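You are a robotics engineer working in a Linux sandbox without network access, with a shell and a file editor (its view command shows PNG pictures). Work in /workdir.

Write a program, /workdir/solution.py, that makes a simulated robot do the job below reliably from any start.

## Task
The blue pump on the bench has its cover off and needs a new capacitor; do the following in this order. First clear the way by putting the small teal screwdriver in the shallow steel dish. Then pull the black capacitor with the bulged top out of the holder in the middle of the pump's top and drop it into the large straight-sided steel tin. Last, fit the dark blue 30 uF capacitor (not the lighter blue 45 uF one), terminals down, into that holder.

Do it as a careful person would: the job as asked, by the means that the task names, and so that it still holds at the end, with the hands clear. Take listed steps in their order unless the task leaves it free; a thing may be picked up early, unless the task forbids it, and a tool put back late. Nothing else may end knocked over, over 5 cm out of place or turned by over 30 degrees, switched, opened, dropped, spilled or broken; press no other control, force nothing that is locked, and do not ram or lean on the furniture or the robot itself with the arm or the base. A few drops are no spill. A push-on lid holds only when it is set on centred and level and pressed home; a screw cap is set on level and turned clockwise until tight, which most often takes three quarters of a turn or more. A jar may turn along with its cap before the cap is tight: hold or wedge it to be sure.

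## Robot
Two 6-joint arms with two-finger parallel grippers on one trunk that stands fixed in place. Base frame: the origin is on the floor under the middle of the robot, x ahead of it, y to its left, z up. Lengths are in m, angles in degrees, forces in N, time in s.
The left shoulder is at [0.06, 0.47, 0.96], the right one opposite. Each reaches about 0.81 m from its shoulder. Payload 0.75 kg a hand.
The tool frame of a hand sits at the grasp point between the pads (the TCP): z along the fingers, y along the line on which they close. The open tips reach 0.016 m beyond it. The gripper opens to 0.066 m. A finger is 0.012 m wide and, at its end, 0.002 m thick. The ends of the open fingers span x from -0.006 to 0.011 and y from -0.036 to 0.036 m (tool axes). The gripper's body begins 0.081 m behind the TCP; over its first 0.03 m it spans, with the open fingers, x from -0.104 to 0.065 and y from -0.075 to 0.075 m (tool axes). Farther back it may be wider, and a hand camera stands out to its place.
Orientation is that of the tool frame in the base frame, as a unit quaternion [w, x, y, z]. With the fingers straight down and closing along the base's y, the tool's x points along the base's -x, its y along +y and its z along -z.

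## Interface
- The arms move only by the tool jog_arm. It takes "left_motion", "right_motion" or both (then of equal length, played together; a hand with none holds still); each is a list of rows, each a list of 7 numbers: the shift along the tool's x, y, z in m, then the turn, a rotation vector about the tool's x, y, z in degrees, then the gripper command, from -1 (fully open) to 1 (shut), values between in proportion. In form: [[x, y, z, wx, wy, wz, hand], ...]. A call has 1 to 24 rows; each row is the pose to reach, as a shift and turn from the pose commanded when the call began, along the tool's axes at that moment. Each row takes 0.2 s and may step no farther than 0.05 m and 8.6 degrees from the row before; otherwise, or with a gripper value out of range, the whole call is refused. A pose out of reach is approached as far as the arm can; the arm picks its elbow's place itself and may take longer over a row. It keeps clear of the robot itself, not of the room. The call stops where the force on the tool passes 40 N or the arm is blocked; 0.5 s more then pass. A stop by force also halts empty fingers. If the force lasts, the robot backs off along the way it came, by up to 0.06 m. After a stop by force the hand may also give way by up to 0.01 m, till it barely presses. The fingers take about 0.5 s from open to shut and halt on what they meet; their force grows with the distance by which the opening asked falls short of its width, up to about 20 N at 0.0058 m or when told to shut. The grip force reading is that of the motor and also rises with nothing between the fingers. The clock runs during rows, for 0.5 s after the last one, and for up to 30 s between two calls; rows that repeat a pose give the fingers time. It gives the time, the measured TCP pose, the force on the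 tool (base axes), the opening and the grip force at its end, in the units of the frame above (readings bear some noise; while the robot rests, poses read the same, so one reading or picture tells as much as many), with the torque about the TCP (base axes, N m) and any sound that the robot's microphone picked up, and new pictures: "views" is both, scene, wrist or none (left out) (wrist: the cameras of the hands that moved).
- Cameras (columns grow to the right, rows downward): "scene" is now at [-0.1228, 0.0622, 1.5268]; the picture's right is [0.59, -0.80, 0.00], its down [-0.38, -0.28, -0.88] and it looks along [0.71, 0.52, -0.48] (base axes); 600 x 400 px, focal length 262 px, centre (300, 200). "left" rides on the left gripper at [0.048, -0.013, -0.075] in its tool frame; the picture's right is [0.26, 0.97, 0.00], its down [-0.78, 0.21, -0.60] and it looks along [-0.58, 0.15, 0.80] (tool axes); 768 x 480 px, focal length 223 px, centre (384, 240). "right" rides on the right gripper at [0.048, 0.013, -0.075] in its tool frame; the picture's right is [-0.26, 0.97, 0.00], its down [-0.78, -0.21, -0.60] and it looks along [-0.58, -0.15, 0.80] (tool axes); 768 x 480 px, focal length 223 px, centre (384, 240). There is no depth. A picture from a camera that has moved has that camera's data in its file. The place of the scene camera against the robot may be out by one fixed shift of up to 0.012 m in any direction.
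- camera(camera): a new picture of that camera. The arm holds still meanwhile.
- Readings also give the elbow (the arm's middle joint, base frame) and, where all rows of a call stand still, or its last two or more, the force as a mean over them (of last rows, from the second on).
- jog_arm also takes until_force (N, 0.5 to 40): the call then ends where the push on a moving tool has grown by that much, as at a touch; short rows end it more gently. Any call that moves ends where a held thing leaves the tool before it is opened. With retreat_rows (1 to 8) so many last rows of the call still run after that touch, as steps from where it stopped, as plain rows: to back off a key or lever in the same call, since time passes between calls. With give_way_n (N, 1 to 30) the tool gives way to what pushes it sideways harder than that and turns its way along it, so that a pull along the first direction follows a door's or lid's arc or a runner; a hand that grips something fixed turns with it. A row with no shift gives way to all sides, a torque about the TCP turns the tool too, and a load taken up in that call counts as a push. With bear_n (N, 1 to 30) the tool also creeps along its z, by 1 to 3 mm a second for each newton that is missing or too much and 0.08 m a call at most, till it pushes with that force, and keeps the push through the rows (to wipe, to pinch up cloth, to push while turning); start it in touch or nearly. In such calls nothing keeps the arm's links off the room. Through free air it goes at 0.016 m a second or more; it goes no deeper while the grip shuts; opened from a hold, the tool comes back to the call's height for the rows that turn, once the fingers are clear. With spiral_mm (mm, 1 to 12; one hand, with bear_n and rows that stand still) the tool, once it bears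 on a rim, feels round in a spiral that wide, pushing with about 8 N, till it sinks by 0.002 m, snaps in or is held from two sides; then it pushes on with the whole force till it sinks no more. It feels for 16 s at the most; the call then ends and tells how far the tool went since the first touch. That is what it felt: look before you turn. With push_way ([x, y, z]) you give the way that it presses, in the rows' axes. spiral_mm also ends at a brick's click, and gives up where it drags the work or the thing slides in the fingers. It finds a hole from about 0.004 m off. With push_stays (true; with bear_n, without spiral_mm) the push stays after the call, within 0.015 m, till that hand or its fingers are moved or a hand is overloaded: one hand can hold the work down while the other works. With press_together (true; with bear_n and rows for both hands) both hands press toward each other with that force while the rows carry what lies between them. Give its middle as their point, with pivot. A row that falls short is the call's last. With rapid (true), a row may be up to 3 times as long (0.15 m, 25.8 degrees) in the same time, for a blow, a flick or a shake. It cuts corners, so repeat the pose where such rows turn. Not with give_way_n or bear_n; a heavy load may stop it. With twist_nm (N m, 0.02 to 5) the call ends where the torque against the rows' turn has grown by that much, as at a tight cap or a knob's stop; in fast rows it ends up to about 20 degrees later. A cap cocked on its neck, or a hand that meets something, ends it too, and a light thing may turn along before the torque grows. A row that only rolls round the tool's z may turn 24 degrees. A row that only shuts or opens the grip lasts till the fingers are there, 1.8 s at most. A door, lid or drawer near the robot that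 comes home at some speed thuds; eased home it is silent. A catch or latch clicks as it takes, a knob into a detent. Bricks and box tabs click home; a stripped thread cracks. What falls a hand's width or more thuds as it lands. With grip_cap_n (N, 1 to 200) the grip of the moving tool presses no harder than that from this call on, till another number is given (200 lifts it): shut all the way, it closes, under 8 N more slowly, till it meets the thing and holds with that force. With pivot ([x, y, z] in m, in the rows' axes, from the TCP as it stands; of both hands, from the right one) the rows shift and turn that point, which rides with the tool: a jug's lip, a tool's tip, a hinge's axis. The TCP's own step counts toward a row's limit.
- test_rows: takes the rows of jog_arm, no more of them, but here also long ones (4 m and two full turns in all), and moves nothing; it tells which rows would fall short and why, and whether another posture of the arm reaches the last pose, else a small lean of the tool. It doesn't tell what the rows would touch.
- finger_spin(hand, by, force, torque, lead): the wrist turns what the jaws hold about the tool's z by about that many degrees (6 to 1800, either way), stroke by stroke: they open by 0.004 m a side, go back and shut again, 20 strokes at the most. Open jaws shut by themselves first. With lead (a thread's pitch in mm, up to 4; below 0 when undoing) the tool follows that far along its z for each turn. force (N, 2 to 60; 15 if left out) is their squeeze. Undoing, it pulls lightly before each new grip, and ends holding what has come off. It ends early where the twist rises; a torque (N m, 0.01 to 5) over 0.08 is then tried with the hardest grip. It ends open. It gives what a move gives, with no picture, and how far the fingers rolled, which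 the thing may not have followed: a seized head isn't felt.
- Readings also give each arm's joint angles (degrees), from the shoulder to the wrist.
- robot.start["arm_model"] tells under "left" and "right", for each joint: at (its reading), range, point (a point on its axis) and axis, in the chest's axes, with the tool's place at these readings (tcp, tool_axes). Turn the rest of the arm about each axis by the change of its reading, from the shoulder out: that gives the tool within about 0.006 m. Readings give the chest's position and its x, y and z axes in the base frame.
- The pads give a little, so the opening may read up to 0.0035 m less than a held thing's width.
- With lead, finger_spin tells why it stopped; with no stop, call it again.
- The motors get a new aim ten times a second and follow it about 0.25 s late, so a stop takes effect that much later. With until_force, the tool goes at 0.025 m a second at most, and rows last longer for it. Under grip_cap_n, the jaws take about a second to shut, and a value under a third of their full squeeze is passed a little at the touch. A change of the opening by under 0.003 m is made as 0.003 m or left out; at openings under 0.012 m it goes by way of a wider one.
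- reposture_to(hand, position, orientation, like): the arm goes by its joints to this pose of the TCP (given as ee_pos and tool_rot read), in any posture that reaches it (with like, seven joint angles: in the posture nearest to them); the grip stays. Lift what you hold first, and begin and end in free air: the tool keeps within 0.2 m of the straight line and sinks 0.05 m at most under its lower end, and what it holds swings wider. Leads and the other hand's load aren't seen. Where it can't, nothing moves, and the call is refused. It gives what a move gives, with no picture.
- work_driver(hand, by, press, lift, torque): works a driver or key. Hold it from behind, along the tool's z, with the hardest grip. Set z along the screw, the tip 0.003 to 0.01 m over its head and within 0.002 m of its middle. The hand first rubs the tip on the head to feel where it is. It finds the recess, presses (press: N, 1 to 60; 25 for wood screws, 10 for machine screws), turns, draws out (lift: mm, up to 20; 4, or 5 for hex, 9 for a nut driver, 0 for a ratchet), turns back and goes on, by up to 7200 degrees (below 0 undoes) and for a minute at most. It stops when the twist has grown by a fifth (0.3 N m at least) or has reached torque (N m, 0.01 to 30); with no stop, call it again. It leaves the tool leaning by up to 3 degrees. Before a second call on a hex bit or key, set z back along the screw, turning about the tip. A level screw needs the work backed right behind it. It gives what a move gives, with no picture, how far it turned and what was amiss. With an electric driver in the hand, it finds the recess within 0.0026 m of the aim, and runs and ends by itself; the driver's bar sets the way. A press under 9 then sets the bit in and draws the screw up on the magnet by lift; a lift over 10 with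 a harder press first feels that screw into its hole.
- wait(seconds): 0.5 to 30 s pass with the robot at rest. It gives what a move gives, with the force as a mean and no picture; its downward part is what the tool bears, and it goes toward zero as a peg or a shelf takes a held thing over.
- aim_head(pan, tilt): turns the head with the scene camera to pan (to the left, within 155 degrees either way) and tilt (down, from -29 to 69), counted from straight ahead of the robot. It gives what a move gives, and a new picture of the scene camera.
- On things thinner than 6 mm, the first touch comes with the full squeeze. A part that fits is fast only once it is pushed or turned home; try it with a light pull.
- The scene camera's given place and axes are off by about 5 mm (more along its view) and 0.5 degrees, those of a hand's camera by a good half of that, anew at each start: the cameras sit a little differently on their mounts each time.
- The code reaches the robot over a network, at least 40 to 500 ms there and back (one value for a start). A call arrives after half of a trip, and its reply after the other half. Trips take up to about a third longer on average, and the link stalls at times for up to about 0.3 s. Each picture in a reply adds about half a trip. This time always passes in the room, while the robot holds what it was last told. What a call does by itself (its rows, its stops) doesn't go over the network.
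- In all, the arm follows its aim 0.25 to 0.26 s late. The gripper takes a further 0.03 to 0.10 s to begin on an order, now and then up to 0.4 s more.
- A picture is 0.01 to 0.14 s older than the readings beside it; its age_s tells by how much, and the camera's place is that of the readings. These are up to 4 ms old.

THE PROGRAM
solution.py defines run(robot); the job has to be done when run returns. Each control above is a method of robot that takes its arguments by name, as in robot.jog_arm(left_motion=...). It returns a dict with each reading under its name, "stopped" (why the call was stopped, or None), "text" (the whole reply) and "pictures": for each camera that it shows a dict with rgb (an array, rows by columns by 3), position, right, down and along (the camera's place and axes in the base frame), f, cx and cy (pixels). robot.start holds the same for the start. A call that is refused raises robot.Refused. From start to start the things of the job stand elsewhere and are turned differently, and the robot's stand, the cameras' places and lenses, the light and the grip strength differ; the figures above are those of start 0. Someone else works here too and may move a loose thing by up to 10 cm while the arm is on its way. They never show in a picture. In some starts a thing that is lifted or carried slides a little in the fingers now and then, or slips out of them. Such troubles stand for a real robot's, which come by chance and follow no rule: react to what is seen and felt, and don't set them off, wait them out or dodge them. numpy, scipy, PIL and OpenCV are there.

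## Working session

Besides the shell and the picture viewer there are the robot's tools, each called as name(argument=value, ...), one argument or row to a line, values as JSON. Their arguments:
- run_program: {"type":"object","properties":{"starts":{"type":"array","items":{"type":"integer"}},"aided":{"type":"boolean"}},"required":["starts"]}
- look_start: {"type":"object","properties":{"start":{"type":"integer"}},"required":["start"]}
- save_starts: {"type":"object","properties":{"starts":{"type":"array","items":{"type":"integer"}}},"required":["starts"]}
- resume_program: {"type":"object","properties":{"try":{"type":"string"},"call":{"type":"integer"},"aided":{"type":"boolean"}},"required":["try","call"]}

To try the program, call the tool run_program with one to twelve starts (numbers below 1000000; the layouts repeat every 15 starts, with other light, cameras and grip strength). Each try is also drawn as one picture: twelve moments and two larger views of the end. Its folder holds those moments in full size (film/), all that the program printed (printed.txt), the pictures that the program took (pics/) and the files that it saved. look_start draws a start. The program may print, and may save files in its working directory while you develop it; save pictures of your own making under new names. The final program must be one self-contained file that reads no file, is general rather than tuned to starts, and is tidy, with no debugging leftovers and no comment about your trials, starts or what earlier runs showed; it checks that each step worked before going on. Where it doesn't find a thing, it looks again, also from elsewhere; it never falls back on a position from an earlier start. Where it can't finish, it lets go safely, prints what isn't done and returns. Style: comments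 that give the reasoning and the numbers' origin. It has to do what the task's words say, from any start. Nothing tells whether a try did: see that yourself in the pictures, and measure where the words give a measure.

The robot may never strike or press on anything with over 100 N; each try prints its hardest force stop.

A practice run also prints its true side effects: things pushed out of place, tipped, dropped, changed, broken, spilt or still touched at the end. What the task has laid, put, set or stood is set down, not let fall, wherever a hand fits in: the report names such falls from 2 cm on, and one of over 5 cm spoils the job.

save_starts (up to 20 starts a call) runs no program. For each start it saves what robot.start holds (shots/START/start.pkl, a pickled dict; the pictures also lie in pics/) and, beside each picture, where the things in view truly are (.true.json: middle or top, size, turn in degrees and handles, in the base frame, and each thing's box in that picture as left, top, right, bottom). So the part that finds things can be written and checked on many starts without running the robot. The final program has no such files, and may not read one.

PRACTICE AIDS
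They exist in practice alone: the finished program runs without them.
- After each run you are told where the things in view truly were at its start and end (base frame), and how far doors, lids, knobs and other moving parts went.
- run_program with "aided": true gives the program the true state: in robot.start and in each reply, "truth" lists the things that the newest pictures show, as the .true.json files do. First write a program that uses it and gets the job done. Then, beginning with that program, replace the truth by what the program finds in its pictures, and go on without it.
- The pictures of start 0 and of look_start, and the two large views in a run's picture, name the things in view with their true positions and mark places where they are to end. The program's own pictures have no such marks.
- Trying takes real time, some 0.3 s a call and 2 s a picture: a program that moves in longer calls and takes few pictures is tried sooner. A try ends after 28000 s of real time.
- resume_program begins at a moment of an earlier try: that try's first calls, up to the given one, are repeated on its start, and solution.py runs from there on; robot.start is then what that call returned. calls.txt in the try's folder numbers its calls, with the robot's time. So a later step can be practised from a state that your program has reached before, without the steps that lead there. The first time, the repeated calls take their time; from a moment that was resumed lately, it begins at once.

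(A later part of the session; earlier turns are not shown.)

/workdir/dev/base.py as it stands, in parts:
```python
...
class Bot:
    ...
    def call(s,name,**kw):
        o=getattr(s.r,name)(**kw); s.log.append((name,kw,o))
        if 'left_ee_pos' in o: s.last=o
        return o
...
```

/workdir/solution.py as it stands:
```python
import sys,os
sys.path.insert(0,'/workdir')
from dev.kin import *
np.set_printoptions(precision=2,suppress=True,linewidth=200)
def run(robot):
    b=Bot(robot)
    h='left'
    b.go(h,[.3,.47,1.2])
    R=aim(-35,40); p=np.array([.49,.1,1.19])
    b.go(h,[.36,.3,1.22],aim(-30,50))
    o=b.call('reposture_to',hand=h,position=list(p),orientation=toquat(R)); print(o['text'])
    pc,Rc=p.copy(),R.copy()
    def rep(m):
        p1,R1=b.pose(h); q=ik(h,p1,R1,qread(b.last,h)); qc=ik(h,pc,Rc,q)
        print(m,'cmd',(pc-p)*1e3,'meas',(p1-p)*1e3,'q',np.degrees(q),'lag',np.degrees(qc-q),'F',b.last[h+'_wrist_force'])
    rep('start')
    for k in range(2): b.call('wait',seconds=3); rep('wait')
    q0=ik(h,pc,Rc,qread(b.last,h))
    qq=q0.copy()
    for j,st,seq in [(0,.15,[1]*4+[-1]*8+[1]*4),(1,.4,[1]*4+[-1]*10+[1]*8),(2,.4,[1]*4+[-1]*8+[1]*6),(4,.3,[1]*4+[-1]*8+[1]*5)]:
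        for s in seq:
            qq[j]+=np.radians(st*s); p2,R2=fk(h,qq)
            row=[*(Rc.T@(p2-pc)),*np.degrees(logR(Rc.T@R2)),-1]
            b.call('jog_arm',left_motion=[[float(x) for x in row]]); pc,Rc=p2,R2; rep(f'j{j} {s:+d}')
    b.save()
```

```bash
mkdir -p /workdir/parts; cd /workdir; cat > parts/00_head.py <<'E'
"""Swap the capacitor of the blue pump."""
from dataclasses import dataclass, replace

import cv2
import numpy as np
from scipy.spatial.transform import Rotation

DEG = np.pi / 180
UP = np.array([0.0, 0.0, 1.0])

BENCH = 0.780
DECK = 1.093
DECK_R = 0.0615
RING_R = 0.0235
RING_Z = 1.095
SEAT = 1.049
STUD_XY, STUD_R, STUD_TOP = 0.060, 0.004, 1.115
LUG_R, LUG_TOP = 0.016, 1.090
PIPE_AT, PIPE_R, PIPE_TOP = 0.125, 0.026, 1.045
E
cat > parts/10_geom.py <<'E'


# ---------------------------------------------------------------- geometry

def unit(v):
    return v / np.linalg.norm(v, axis=-1, keepdims=True)


def turn(rotvec):
    return Rotation.from_rotvec(rotvec).as_matrix()


def turn_of(matrix):
    return Rotation.from_matrix(matrix).as_rotvec()


def about_y(a):
    c, s = np.cos(a), np.sin(a)
    return np.array([[c, 0, s], [0, 1, 0], [-s, 0, c]])


def about_z(a):
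    c, s = np.cos(a), np.sin(a)
    return np.array([[c, -s, 0], [s, c, 0], [0, 0, 1]])


def aim(yaw, pitch):
    """Tool axes for fingers that point along yaw and dip by pitch, with the camera below."""
    return about_z(yaw) @ about_y(np.pi / 2 + pitch)


def level(angle):
    return np.stack([np.cos(angle), np.sin(angle), np.zeros_like(angle)], -1)


def bearing(v):
    return np.arctan2(v[1], v[0])


def at_height(p, z):
    return np.array([p[0], p[1], z])


def beads(a, b, radius, count):
    """Spheres (x, y, z, r) strung from a to b."""
    return np.c_[np.linspace(a, b, count), np.full(count, radius)]
E
cat > parts/20_arm.py <<'E'


# ---------------------------------------------------------------- the arms

FULL_OPENING = 0.066
SHUT = 0.0


class Trouble(Exception):
    """A step did not go as planned; the job looks again and decides anew."""


class Arm:
    """Kinematics, shape and motion of one arm. Joint vectors have six angles in radians."""

    # Half the width of each joint's friction band (degrees): a command that turns round has to
    # cross it before the joint follows. Measured by stepping each joint to and fro, and set a
    # quarter low, as falling short is mended by the next small step while overshooting is not.
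    PLAY = np.array([0.08, 0.85, 0.30, 0.10, 0.20, 0.10]) * DEG

    def __init__(self, robot, side):
        self.robot, self.side = robot, side
        model = robot.start["arm_model"][side]
        moving = [0, 1, 3, 4, 5, 6]
        points = np.array(model["point"])
        self.shoulder = points[1] + robot.start["chest position"]
        self.upper = np.linalg.norm(points[3] - points[1])
        self.fore = np.linalg.norm(points[5] - points[3])
        self.wrist = np.linalg.norm(model["tcp"] - points[5])
        self.crank = np.arcsin((points[3] - points[1])[2] / self.upper)
        self.crank = np.arctan2(0.06, 0.3)
        roll = np.sign(model["axis"][0][2])
        self.signs = np.array([roll, 1, 1, roll, 1, roll])
        self.moving = moving
        # The elbow keeps 14 degrees of bend (1 % of the reach), so that it stays controllable.
        self.limits = (np.array(model["range"])[moving] + [5, -5]) * DEG
        self.limits[2, 0] = self.crank + 14 * DEG
        self.play = np.zeros(6)
        self.opening = FULL_OPENING
        self.load = np.zeros((0, 4))
        self.read(robot.start)
        self.home = self.q.copy()

    def read(self, reply):
        w, x, y, z = reply[self.side + "_tool_rot"]
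        self.p = np.array(reply[self.side + "_ee_pos"])
        self.R = Rotation.from_quat([x, y, z, w]).as_matrix()
        self.width = reply[self.side + "_gripper_width"]
        self.q = np.array(reply[self.side + "_joint angles"])[self.moving] * self.signs * DEG
        # The pose reading is finer than the joint readings, except near a straight wrist.
        finer = self.solve(self.p, self.R, self.q)
        if finer is not None and np.abs(finer - self.q).max() < 2 * DEG:
            self.q = finer

    # -- kinematics

    def frames(self, q):
        """Elbow, wrist, TCP and tool axes."""
        base = about_z(q[0])
        elbow = self.shoulder + base @ about_y(q[1] + self.crank)[:, 2] * self.upper
        fore = base @ about_y(q[1] + q[2])
        wrist = elbow + fore[:, 2] * self.fore
        R = fore @ about_z(q[3]) @ about_y(q[4]) @ about_z(q[5])
        return elbow, wrist, wrist + R[:, 2] * self.wrist, R

    def pose(self, q):
        return self.frames(q)[2:]

    def solve(self, p, R, near=None):
        """Elbow-up joint angles for a pose, nearest to `near`; None if out of reach."""
        w = p - R[:, 2] * self.wrist - self.shoulder
        d = np.linalg.norm(w)
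        if not 0.12 < d < self.upper + self.fore:
            return None
        lean = np.arctan2(np.hypot(w[0], w[1]), w[2])
        skew = self.upper ** 2 - self.fore ** 2
        upper = lean - np.arccos((d * d + skew) / (2 * self.upper * d)) - self.crank
        fore = lean + np.arccos((d * d - skew) / (2 * self.fore * d))
        M = (about_z(bearing(w)) @ about_y(fore)).T @ R
        bend = np.arccos(np.clip(M[2, 2], -1, 1))
        near = np.zeros(6) if near is None else near
        found = [np.array([bearing(w), upper, fore - upper, np.arctan2(s * M[1, 2], s * M[0, 2]),
                           s * bend, np.arctan2(s * M[2, 1], -s * M[2, 0])]) for s in (1, -1)]
        found = [q for q in found if (q > self.limits[:, 0]).all() and (q < self.limits[:, 1]).all()]
        return min(found, key=lambda q: np.abs(q - near)[3:].sum(), default=None)

    def line(self, q, p, R):
        """Joint path that takes the TCP straight from posture q to a pose; None if there is none."""
        p0, R0 = self.pose(q)
        swing = turn_of(R @ R0.T)
        count = int(max(np.linalg.norm(p - p0) / 0.008, np.linalg.norm(swing) / (3 * DEG))) + 1
        path = [q]
        for s in np.linspace(0, 1, count + 1)[1:]:
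            q = self.solve(p0 + s * (p - p0), turn(s * swing) @ R0, q)
            if q is None or np.abs(q - path[-1]).max() > 30 * DEG:
                return None
            path.append(q)
        return path[1:]

    # -- shape

    def hand_shape(self, opening):
        """Spheres that cover the hand, in tool axes (outlines taken from side views of it)."""
        cube = np.array([0.053, -0.014 * -self.signs[0], -0.082])
        parts = [beads(cube, [0.02, cube[1], -0.086], 0.012, 3),
                 beads([-0.004, -0.06, -0.086], [-0.004, 0.06, -0.086], 0.024, 7),
                 beads([-0.01, 0, -0.12], [-0.01, 0, -0.19], 0.036, 3),
                 beads([-0.06, 0, -0.128], [-0.082, 0, -0.12], 0.032, 2)]
        for s in (1, -1):
            for t in np.linspace(0, 1, 6):
                r = 0.003 + 0.009 * t
                y = s * (opening / 2 + r + 0.005 * t)
                z = 0.013 - 0.068 * t
                parts.append(beads([0.007 + 0.006 * t, y, z], [-0.019 * t, y, z], r, 2))
        return np.vstack(parts)

    def spheres(self, q, shape):
        """The given hand shape plus the forearm, in the base frame."""
        elbow, wrist, p, R = self.frames(q)
        return np.vstack([np.c_[p + shape[:, :3] @ R.T, shape[:, 3]], beads(elbow, wrist, 0.035, 8)])

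    # -- motion

    def follow(self, path, speed=0.04, **options):
        """Play a joint path, with at most `speed` metres and 7 degrees a row."""
        knots, rows = [self.q] + list(path), []
        for a, b in zip(knots, knots[1:]):
            probe = [self.pose(a + s * (b - a)) for s in np.linspace(0, 1, 5)]
            span = max(max(np.linalg.norm(p1 - p0) / speed,
                           np.linalg.norm(turn_of(R1 @ R0.T)) / (6 * DEG))
                       for (p0, R0), (p1, R1) in zip(probe, probe[1:]))
            count = int(max(4 * span, np.abs(b - a).max() / (9 * DEG))) + 1
            rows += [a + s * (b - a) for s in np.linspace(0, 1, count + 1)[1:]]
        reply, before = None, self.q
        for first in range(0, len(rows), 20):
            reply = self.send(before, rows[first:first + 20], options)
            if reply["stopped"]:
                break
            before = self.q
        return reply

    def send(self, start, goals, options):
        """One call. Each joint's command leads by its friction band in the way that it turns."""
        p0, R0 = self.pose(start + self.play)
        grip = float(np.clip(1 - 2 * self.opening / FULL_OPENING, -1, 1))
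        play, previous, rows, last = self.play.copy(), start, [], np.zeros(6)
        for q in goals:
            step = q - previous
            turning = np.abs(step) > 0.1 * DEG
            play[turning] = np.sign(step[turning]) * self.PLAY[turning]
            previous = np.where(turning, q, previous)
            p, R = self.pose(q + play)
            row = np.r_[R0.T @ (p - p0), turn_of(R0.T @ R) / DEG]
            # The interface takes 0.05 m and 8.6 degrees a row.
            parts = int(max(np.linalg.norm((row - last)[:3]) / 0.049,
                            np.linalg.norm((row - last)[3:]) / 8.3)) + 1
            rows += [[*map(float, last + (row - last) * k / parts), grip] for k in range(1, parts + 1)]
            last = row
        reply = self.robot.jog_arm(**{self.side + "_motion": rows}, **options)
        self.read(reply)
        slid = np.abs(self.q - start) > 0.25 * DEG
        short = np.clip(play + goals[-1] - self.q, -self.PLAY, self.PLAY)
        self.play = np.zeros(6) if reply["stopped"] else np.where(slid & (play * (self.q - start) > 0), play, short)
        return reply

    def settle(self, p, R, within=0.0015, tries=6):
        """Repeat small steps until the pose reading is at the goal."""
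        for _ in range(tries):
            if np.linalg.norm(self.p - p) < within and np.linalg.norm(turn_of(R @ self.R.T)) < 0.8 * DEG:
                return True
            path = self.line(self.q, p, R)
            if path is None:
                raise Trouble("a pose is out of reach")
            self.follow(path, speed=0.012)
        return False

    def grip(self, opening):
        self.opening = opening
        return self.send(self.q, [self.q] * 3, {})
E
cat > parts/30_plan.py <<'E'


# ---------------------------------------------------------------- keeping clear

def post(at, radius, top, hollow=False):
    """An upright cylinder that stands on the bench; a hollow one is only its wall."""
    return [at[0], at[1], radius, top, float(hollow)]


def pump_posts(centre, yaw):
    """The pump: motor, foot, four lugs with their studs, and the outlet with its flange."""
    posts = [post(centre, 0.078, DECK), post(centre, 0.093, 0.90)]
    for k in range(4):
        stud = centre + level(yaw + (k + 0.5) * np.pi / 2) * STUD_XY * 2 ** 0.5
        posts += [post(stud, LUG_R, LUG_TOP), post(stud, STUD_R, STUD_TOP)]
    pipe = centre + level(yaw + np.pi / 2) * PIPE_AT
    return posts + [post(pipe, PIPE_R, PIPE_TOP), post(pipe, 0.048, 0.94)]


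def clearance(spheres, posts, floor=BENCH):
    """The least gap between any sphere and the posts, the floor or the robot's own table."""
    x, y, z, r = spheres.T
    gap = (z - r - np.where(x < 0.21, 0.85, floor)).min()
    if len(posts):
        posts = np.asarray(posts)
        side = np.hypot(x[:, None] - posts[:, 0], y[:, None] - posts[:, 1]) - posts[:, 2]
        side = np.where(posts[:, 4] > 0, np.abs(side), side)
        over = z[:, None] - posts[:, 3]
        away = np.hypot(np.maximum(side, 0), np.maximum(over, 0)) + np.minimum(np.maximum(side, over), 0)
        gap = min(gap, (away - r[:, None]).min())
    return gap


def route(arm, goal, posts):
    """A joint path to `goal` that keeps 3.5 cm clear, or as much as its two ends do."""
    shape = np.vstack([arm.hand_shape(max(arm.width, arm.opening)), arm.load])
    start = arm.q

    def gap(q):
        return clearance(arm.spheres(q, shape), posts)

    def free(a, b):
        margin = min(0.035, gap(a) - 0.003, gap(b) - 0.003)
        count = int(np.abs(b - a).max() / (2 * DEG)) + 2
        return all(gap(q) >= margin for q in np.linspace(a, b, count)[1:-1])

    def stations(q):
        """Postures above a given one and nearer to the shoulder."""
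        p, R = arm.pose(q)
        inward = -level(q[0])
        found = [arm.solve(p + back * inward + up * UP, R, q)
                 for back in (0, 0.06, 0.13, 0.2) for up in (0, 0.06, 0.13, 0.22, 0.32)]
        return [s for s in found if s is not None and gap(s) >= 0.04]

    if free(start, goal):
        return [goal]
    outs = [s for s in stations(start) if free(start, s)]
    ins = [s for s in stations(goal) if free(s, goal)]
    ways = [[a] for a in outs + ins] + [[a, b] for a in outs for b in ins]
    weights = np.array([3, 3, 2, 0.5, 1, 0.3])
    ways.sort(key=lambda via: np.linalg.norm(np.diff([start, *via, goal], axis=0) * weights, axis=1).sum())
    for via in ways:
        knots = [start, *via, goal]
        if all(free(a, b) for a, b in zip(knots, knots[1:])):
            return knots[1:]
    raise Trouble("no free way for the arm")
E
cat > dev/rec.py <<'E'
import pickle,time
class Rec:
    """Development wrapper: records every call and reply."""
    def __init__(s,robot):
        s._r=robot; s.start=robot.start; s.Refused=robot.Refused; s.log=[('start',{},robot.start)]; s.notes=[]
    def __getattr__(s,n):
        f=getattr(s._r,n)
        def g(**kw):
            o=f(**kw); s.log.append((n,kw,o)); return o
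        return g
    def note(s,*a): s.notes.append((len(s.log)-1,)+a)
    def save(s):
        pickle.dump(s.log,open('r_log.pkl','wb')); pickle.dump(s.notes,open('r_notes.pkl','wb'))
E
cat > dev/collect.py <<'E'
import sys
sys.path.insert(0,'/workdir')
from dev.rec import Rec
np.set_printoptions(precision=2,suppress=True,linewidth=200)
def run(robot):
    robot=Rec(robot)
    try: collect(robot)
    finally: robot.save()
def collect(robot):
    import json,glob
    T={t['name']:t for t in robot.start['truth']}
    arms={h:Arm(robot,h) for h in('left','right')}
    L=arms['left']
    if 'bulged capacitor' not in T:
        L.follow([L.q+[-.5,0,0,0,0,0]]); o=robot.camera(camera='scene'); T.update({t['name']:t for t in o['truth']})
    P=np.array(T['bulged capacitor']['centre']); P[2]=DECK; yaw=(T['bulged capacitor']['yaw']-130)*DEG
    dish=np.array(T['nut dish']['centre']); tin=np.array(T['scrap tin']['centre']); cap=np.array(T['new dark blue thirty microfarad capacitor']['centre'])
    robot.note('truth',T)
    posts=pump_posts(P,yaw)+[post(P,.021,1.14),post(dish,.075,.822),post(tin,.06,.87),post(cap,.02,.865),post(P+about_z(yaw)@[.2,-.26,0],.09,.89)]
    def visit(a,target,yw,pitch,back,up,tag,scene=False):
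        for pt in np.arange(pitch,20,-3):
            R=aim(yw,pt*DEG); p=target-R[:,2]*back+UP*up; q=a.solve(p,R)
            if q is not None and clearance(a.spheres(q,a.hand_shape(.066)),posts)>.02: break
        else: print('skip',tag); return
        o=a.follow(route(a,q,posts)); e=(a.p-p)*1e3; n=len(robot.log)
        a.settle(p,R); print(tag,a.side,'pitch',pt,'first',e,'final',(a.p-p)*1e3,'n',len(robot.log)-n,'q',a.q/DEG,o['stopped'],[l for l in o['text'].split('\n') if 'short' in l or 'reach' in l])
        robot.camera(camera=a.side); robot.note('pic',tag,a.side,a.p.copy(),a.R.copy(),a.q.copy())
        if scene: robot.camera(camera='scene'); robot.note('pic',tag,'scene',a.p.copy(),a.R.copy(),a.q.copy())
    b=bearing(P-L.shoulder)
    visit(L,P,b,55,.16,0,'far')
    c=(P+tin)/2-robot.start['pictures']['scene']['position']
    robot.aim_head(pan=float(bearing(c)/DEG),tilt=38.); robot.note('pic','survey','scene',L.p.copy(),L.R.copy(),L.q.copy())
    visit(L,P,b,50,.10,0,'mid')
    visit(L,P,b,40,.05,.04,'near')
    visit(L,P,b+.35,40,.06,.04,'side')
    H=P+about_z(yaw)@[-.02,-.049,.01]
    visit(L,H,yaw-.3,50,.06,0.005,'driver')
    visit(L,P,b,45,0,.085,'hover')
    for name,X,top in (('dish',dish,.80),('cap',cap,.85),('tin',tin,.87)):
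        a=min(arms.values(),key=lambda a:np.linalg.norm(X-a.shoulder)) if name!='dish' else L
        if a is not L and np.abs(L.q-L.home).max()>.1: L.follow(route(L,L.home,posts))
        if a is L and np.abs(arms['right'].q-arms['right'].home).max()>.1: arms['right'].follow(route(arms['right'],arms['right'].home,posts))
        X=at_height(X,top); b=bearing(X-a.shoulder)
        visit(a,X,b,55,.13,.02,name+'far')
        visit(a,X,b,50,.06,.03,name+'near',True)
E
cat parts/[0-3]*.py dev/collect.py > solution.py
```

```text
(no output)
```

run_program(
  starts=[2,4,5,14],
  aided=true,
)

```text
start 2: the program ran to its end; ended at 67 s after 54 calls; force stops 0; side effects: none; picture: runs/006_start2/film.png
truly, at the start (base frame, m): small screwdriver middle [0.475, 0.121, 1.1], turned 180.0 degrees; nut dish middle [0.385, -0.02, 0.801], turned 90.0 degrees; bulged capacitor middle [0.52, 0.17, 1.094], turned 130.0 degrees; scrap tin middle [0.388, -0.198, 0.825], turned 20.0 degrees; new dark blue thirty microfarad capacitor middle [0.566, -0.114, 0.822], turned 161.0 degrees; vice jaw middle [0.42, -0.605, 0.85], slid to 0.0 (shut 0.0, open 0.08); blue pump cord middle [0.569, 0.35, 0.897]; vice screw bar middle [0.42, -0.68, 0.826], turned to -0.0 degrees (shut 0.0, open 200.0); blue submersible pump middle [0.522, 0.209, 0.947], turned 90.0 degrees
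truly, at the end (base frame, m): small screwdriver middle [0.475, 0.121, 1.1], turned 180.0 degrees; nut dish middle [0.385, -0.02, 0.801], turned 90.0 degrees; bulged capacitor middle [0.52, 0.17, 1.094], turned 130.0 degrees; scrap tin middle [0.388, -0.198, 0.825], turned 20.0 degrees; new dark blue thirty microfarad capacitor middle [0.566, -0.114, 0.822], turned 161.0 degrees; blue rag middle [0.566, -0.241, 0.783], its own corners [[0.624, -0.296, 0.781], [0.626, -0.29, 0.783], [0.622, -0.29, 0.784], [0.62, -0.294, 0.786]], 27% lying open; grey used capacitor middle [0.7, -0.14, 0.822], turned 0.0 degrees; blue pump cord middle [0.569, 0.35, 0.897]; bearing housing middle [0.71, -0.32, 0.79], turned 90.0 degrees; new blue forty-five microfarad capacitor middle [0.7, -0.05, 0.822], turned 0.0 degrees; vice jaw middle [0.42, -0.605, 0.85], slid to 0.0 (shut 0.0, open 0.08); blue submersible pump middle [0.522, 0.209, 0.947], turned 90.0 degrees; blue pump impeller middle [0.52, 0.17, 0.807], turned to 0.0 degrees (shut 0.0, open 360.0)
truly, parts that move: vice jaw slides from 0 (shut) to 80 (open) mm: 0 at the start, 0 to 0 on the way, 0 at the end; vice screw bar turns from 0 (shut) to 200 (open) degrees: -0 at the start, -0 to -0 on the way, -0 at the end; blue pump impeller turns from 0 (shut) to 360 (open) degrees: 0 at the start, 0 to 0 on the way, 0 at the end; inner race of the new bearing turns from 0 (shut) to 360 (open) degrees: -0 at the start, -0 to -0 on the way, -0 at the end
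far left pitch 55 first [ 1.96 -2.05 -5.96] final [0.46 0.85 0.44] n 2 q [-33.02   2.4   61.77   0.03  80.77   0.13] None []
mid left pitch 50 first [ 0.23  1.28 -0.9 ] final [-0.47 -0.22 -0.6 ] n 1 q [-33.13   0.49  77.52  -0.13  61.93  -0.1 ] None []
near left pitch 40 first [-1.12 -0.13  2.26] final [-0.62  0.17  0.76] n 1 q [-33.26  -0.33  84.01   0.4   45.99  -0.42] None []
side left pitch 40 first [-0.43 -0.99 -2.17] final [-0.23 -0.89 -0.97] n 1 q [-43.97   2.33  79.69  28.51  55.91 -37.7 ] None []
skip driver
hover left pitch 45 first [1.1 2.  0. ] final [ 0.9 -0.3  0. ] n 1 q [-33.    11.49  63.65  -0.31  59.75   0.15] None []
dishfar left pitch 55 first [-0.5  -0.85  0.51] final [ 1.1   0.45 -0.89] n 1 q [-56.28  15.14 103.74  -0.29  26.08   0.24] None []
dishnear left pitch 50 first [-1.79  3.15 -2.46] final [ 0.41 -0.05 -0.06] n 4 q [-56.46  24.74 101.88   0.35  13.21  -0.37] None []
capfar right pitch 55 first [ 0.48 -1.88 -7.99] final [-0.92  0.42 -0.39] n 2 q [35.14 16.59 90.93  0.42 37.63 -0.5 ] None []
capnear right pitch 50 first [-0.86 -0.2   7.34] final [0.24 0.1  0.74] n 6 q [35.13 24.67 90.7   0.03 24.27 -0.1 ] None []
tinfar right pitch 55 first [ 0.58 -0.69  7.51] final [-0.62  1.01  0.91] n 5 q [ 39.64 -19.97 129.82   0.73  34.9   -0.96] None []
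tinnear right pitch 50 first [-1.22 -0.87 -0.56] final [1.08 0.13 0.64] n 2 q [ 39.58  -9.49 133.19   0.15  16.11  -0.  ] None []

start 4: the program ran to its end; ended at 37 s after 41 calls; force stops 0; side effects: none; picture: runs/006_start4/film.png
truly, at the start (base frame, m): small screwdriver middle [0.525, 0.221, 1.1], turned 180.0 degrees; nut dish middle [0.435, 0.08, 0.801], turned 90.0 degrees; bulged capacitor middle [0.57, 0.27, 1.094], turned 130.0 degrees; scrap tin middle [0.476, -0.132, 0.825], turned -96.0 degrees; new dark blue thirty microfarad capacitor middle [0.575, 0.133, 0.822], turned 116.0 degrees; vice jaw middle [0.47, -0.505, 0.85], slid to 0.0 (shut 0.0, open 0.08); vice screw bar middle [0.47, -0.58, 0.826], turned to -0.0 degrees (shut 0.0, open 200.0); blue submersible pump middle [0.572, 0.309, 0.947], turned 90.0 degrees; blue pump cord middle [0.619, 0.45, 0.897]
truly, at the end (base frame, m): small screwdriver middle [0.525, 0.221, 1.1], turned 180.0 degrees; nut dish middle [0.463, 0.016, 0.801], turned 93.0 degrees; bulged capacitor middle [0.57, 0.27, 1.094], turned 130.0 degrees; scrap tin middle [0.476, -0.132, 0.825], turned -96.0 degrees; new dark blue thirty microfarad capacitor middle [0.575, 0.133, 0.822], turned 116.0 degrees; blue rag middle [0.616, -0.141, 0.783], its own corners [[0.674, -0.196, 0.781], [0.676, -0.19, 0.783], [0.672, -0.19, 0.784], [0.67, -0.194, 0.786]], 27% lying open; grey used capacitor middle [0.75, -0.04, 0.822], turned 0.0 degrees; bearing housing middle [0.76, -0.22, 0.79], turned 90.0 degrees; vice jaw middle [0.47, -0.505, 0.85], slid to 0.0 (shut 0.0, open 0.08); new blue forty-five microfarad capacitor middle [0.75, 0.05, 0.822], turned 0.0 degrees; blue submersible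 pump middle [0.572, 0.309, 0.947], turned 90.0 degrees; blue pump cord middle [0.619, 0.45, 0.897]; new yellow eight microfarad capacitor middle [0.84, -0.13, 0.822], turned 0.0 degrees; new white thirty microfarad capacitor middle [0.84, -0.04, 0.822], turned 0.0 degrees; vice screw bar middle [0.47, -0.58, 0.826], turned to -0.0 degrees (shut 0.0, open 200.0)
truly, parts that move: vice jaw slides from 0 (shut) to 80 (open) mm: 0 at the start, 0 to 0 on the way, 0 at the end; vice screw bar turns from 0 (shut) to 200 (open) degrees: -0 at the start, -0 to -0 on the way, -0 at the end; blue pump impeller turns from 0 (shut) to 360 (open) degrees: 0 at the start, 0 to 0 on the way, 0 at the end
far left pitch 55 first [ 3.43  1.58 -6.66] final [0.03 0.08 0.54] n 3 q [-21.28   2.    62.31  -0.32  80.44  -0.16] None []
mid left pitch 50 first [0.04 1.12 1.1 ] final [-0.36 -1.18 -0.4 ] n 1 q [-21.62   0.13  78.03   0.13  61.47  -0.14] None []
near left pitch 40 first [-1.04 -1.49 -1.24] final [ 0.46 -0.39 -0.24] n 1 q [-21.49  -0.29  84.07   0.15  46.04  -0.04] None []
side left pitch 40 first [ 0.15 -0.2  -0.27] final [ 0.15 -0.2  -0.27] n 0 q [-32.12   1.97  80.02  28.26  55.7  -37.88] None []
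skip driver
hover left pitch 45 first [-0.2  0.6  2.8] final [ 0.  -0.3 -0.6] n 3 q [-21.42  11.23  63.96  -0.11  60.05  -0.09] None []
dishfar left pitch 55 first [ 3.57 -0.66  3.51] final [-0.13  0.44 -1.39] n 1 q [-46.28   7.44 115.01   1.06  22.53  -0.94] None []
dishnear left pitch 50 first [-3.07  0.4  -2.16] final [0.23 0.1  0.54] n 4 q [-46.03  17.78 113.45  -1.16   8.81   1.14] None []
skip capfar
skip capnear
tinfar right pitch 55 first [ 1.18 -5.49 -2.59] final [-0.22  0.21 -0.09] n 3 q [ 39.33   0.75 108.46  -0.8   35.94   1.02] None []
tinnear right pitch 50 first [-1.06  2.12  4.74] final [-0.36 -0.08  0.04] n 3 q [ 39.18   9.22 110.23  -0.51  20.5    0.68] None []

start 5: the program ran to its end; ended at 53 s after 52 calls; force stops 0; side effects: none; picture: runs/006_start5/film.png
truly, at the start (base frame, m): small screwdriver middle [0.321, 0.775, 1.1], turned -135.0 degrees; nut dish middle [0.344, 0.594, 0.801], turned -47.0 degrees; bulged capacitor middle [0.318, 0.841, 1.094], turned 175.0 degrees; scrap tin middle [0.522, 0.502, 0.825], turned -53.0 degrees; new dark blue thirty microfarad capacitor middle [0.503, 0.655, 0.822], turned 116.0 degrees; blue submersible pump middle [0.292, 0.87, 0.947], turned 135.0 degrees; blue pump cord middle [0.226, 1.003, 0.897]; blue pump plug middle [0.005, 1.065, 0.95], turned 135.0 degrees
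truly, at the end (base frame, m): nut dish middle [0.344, 0.594, 0.801], turned -47.0 degrees; bulged capacitor middle [0.318, 0.841, 1.094], turned 175.0 degrees; scrap tin middle [0.522, 0.502, 0.825], turned -53.0 degrees; new dark blue thirty microfarad capacitor middle [0.503, 0.655, 0.822], turned 116.0 degrees; blue rag middle [0.641, 0.584, 0.783], its own corners [[0.722, 0.586, 0.781], [0.719, 0.591, 0.783], [0.716, 0.588, 0.784], [0.717, 0.584, 0.786]], 27% lying open; grey used capacitor middle [0.665, 0.75, 0.822], turned 45.0 degrees; new blue forty-five microfarad capacitor middle [0.601, 0.813, 0.822], turned 45.0 degrees; bearing housing middle [0.799, 0.629, 0.79], turned 135.0 degrees; blue submersible pump middle [0.292, 0.87, 0.947], turned 135.0 degrees; new yellow eight microfarad capacitor middle [0.792, 0.75, 0.822], turned 45.0 degrees; new white thirty microfarad capacitor middle [0.728, 0.813, 0.822], turned 45.0 degrees; vice jaw middle [0.796, 0.222, 0.85], slid to 0.0 (shut 0.0, open 0.08); new white thirty microfarad capacitor middle [0.665, 0.877, 0.822], turned 45.0 degrees
truly, parts that move: blue pump impeller turns from 0 (shut) to 360 (open) degrees: 0 at the start, 0 to 0 on the way, 0 at the end; inner race of the new bearing turns from 0 (shut) to 360 (open) degrees: -0 at the start, -0 to -0 on the way, -0 at the end; vice jaw slides from 0 (shut) to 80 (open) mm: 0 at the start, 0 to 0 on the way, 0 at the end
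far left pitch 55 first [-0.79  0.83 -2.36] final [ 0.91 -0.27  0.34] n 1 q [ 55.01 -16.48  82.19   0.03  79.23  -0.1 ] None []
mid left pitch 50 first [ 0.81 -0.44  1.6 ] final [-0.19  1.16 -0.6 ] n 1 q [ 55.12 -17.77  96.65   0.38  60.99  -0.26] None []
near left pitch 40 first [-0.12 -1.16 -0.44] final [-0.12 -1.16 -0.44] n 0 q [ 55.11 -18.39 102.5   -0.06  46.32  -0.14] None []
side left pitch 40 first [ 1.12  0.24 -3.07] final [-0.18 -0.36  0.63] n 1 q [ 40.45 -15.97  99.33  32.12  56.43 -42.9 ] None []
skip driver
hover left pitch 45 first [ 0.2 -0.3  1.5] final [ 0.6  0.8 -0.9] n 1 q [55.22 -8.22 88.05 -0.15 55.14 -0.09] None []
dishfar left pitch 55 first [0.03 2.54 3.71] final [ 0.43  1.04 -0.49] n 3 q [ 23.74 -39.36 157.32   0.11  26.8    0.05] None []
dishnear left pitch 50 first [ 0.24 -2.27  0.84] final [-0.66 -1.27 -0.76] n 6 q [ 23.4 -19.8 160.8   0.1  -0.5  -0. ] None []
capfar left pitch 55 first [-1.79 -2.16 -2.79] final [ 1.11 -0.16  0.41] n 1 q [ 22.55  -7.62 122.07   0.15  30.78  -0.15] None []
capnear left pitch 50 first [0.39 1.46 2.84] final [-0.51  0.26  0.44] n 6 q [ 22.72   2.2  124.15   0.01  13.69  -0.12] None []
tinfar left pitch 55 first [-0.51  4.67 -0.29] final [ 0.79  0.77 -0.49] n 3 q [  4.08 -12.38 123.11  -0.    34.21   0.11] None []
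tinnear left pitch 50 first [-1.03  0.17  1.74] final [ 0.37 -0.13  0.64] n 3 q [  3.9   -2.92 125.87   0.35  16.91  -0.17] None []

start 14: the program crashed; ended at 4 s after 1 calls; force stops 0; side effects: none; picture: runs/006_start14/film.png
truly, at the start (base frame, m): small screwdriver middle [0.525, -0.029, 1.1], turned 180.0 degrees; nut dish middle [0.444, -0.159, 0.801], turned 179.0 degrees; bulged capacitor middle [0.57, 0.02, 1.094], turned 130.0 degrees; scrap tin middle [0.458, -0.349, 0.825], turned 105.0 degrees; new dark blue thirty microfarad capacitor middle [0.586, -0.268, 0.822], turned -76.0 degrees
truly, at the end (base frame, m): small screwdriver middle [0.525, -0.029, 1.1], turned 180.0 degrees; nut dish middle [0.444, -0.159, 0.801], turned 179.0 degrees; bulged capacitor middle [0.57, 0.02, 1.094], turned 130.0 degrees; scrap tin middle [0.458, -0.349, 0.825], turned 105.0 degrees; new dark blue thirty microfarad capacitor middle [0.586, -0.268, 0.822], turned -76.0 degrees; blue submersible pump middle [0.572, 0.059, 0.947], turned 90.0 degrees; blue pump cord middle [0.619, 0.2, 0.897]; blue pump impeller middle [0.57, 0.02, 0.807], turned to 0.0 degrees (shut 0.0, open 360.0)
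truly, parts that move: blue pump impeller turns from 0 (shut) to 360 (open) degrees: 0 at the start, 0 to 0 on the way, 0 at the end
Traceback (most recent call last):
  File "solution.py", line 317, in run
    try: collect(robot)
         ~~~~~~~^^^^^^^
  File "solution.py", line 340, in collect
    visit(L,P,b,55,.16,0,'far')
    ~~~~~^^^^^^^^^^^^^^^^^^^^^^
  File "solution.py", line 336, in visit
    a.settle(p,R); print(tag,a.side,'pitch',pt,'first',e,'final',(a.p-p)*1e3,'n',len(robot.log)-n,'q',a.q/DEG,o['stopped'],[l for l in o['text'].split('\n') if 'short' in l or 'reach' in l])
    ~~~~~~~~^^^^^
  File "solution.py", line 238, in settle
    raise Trouble("a pose is out of reach")
<run_path>.Trouble: a pose is out of reach
```

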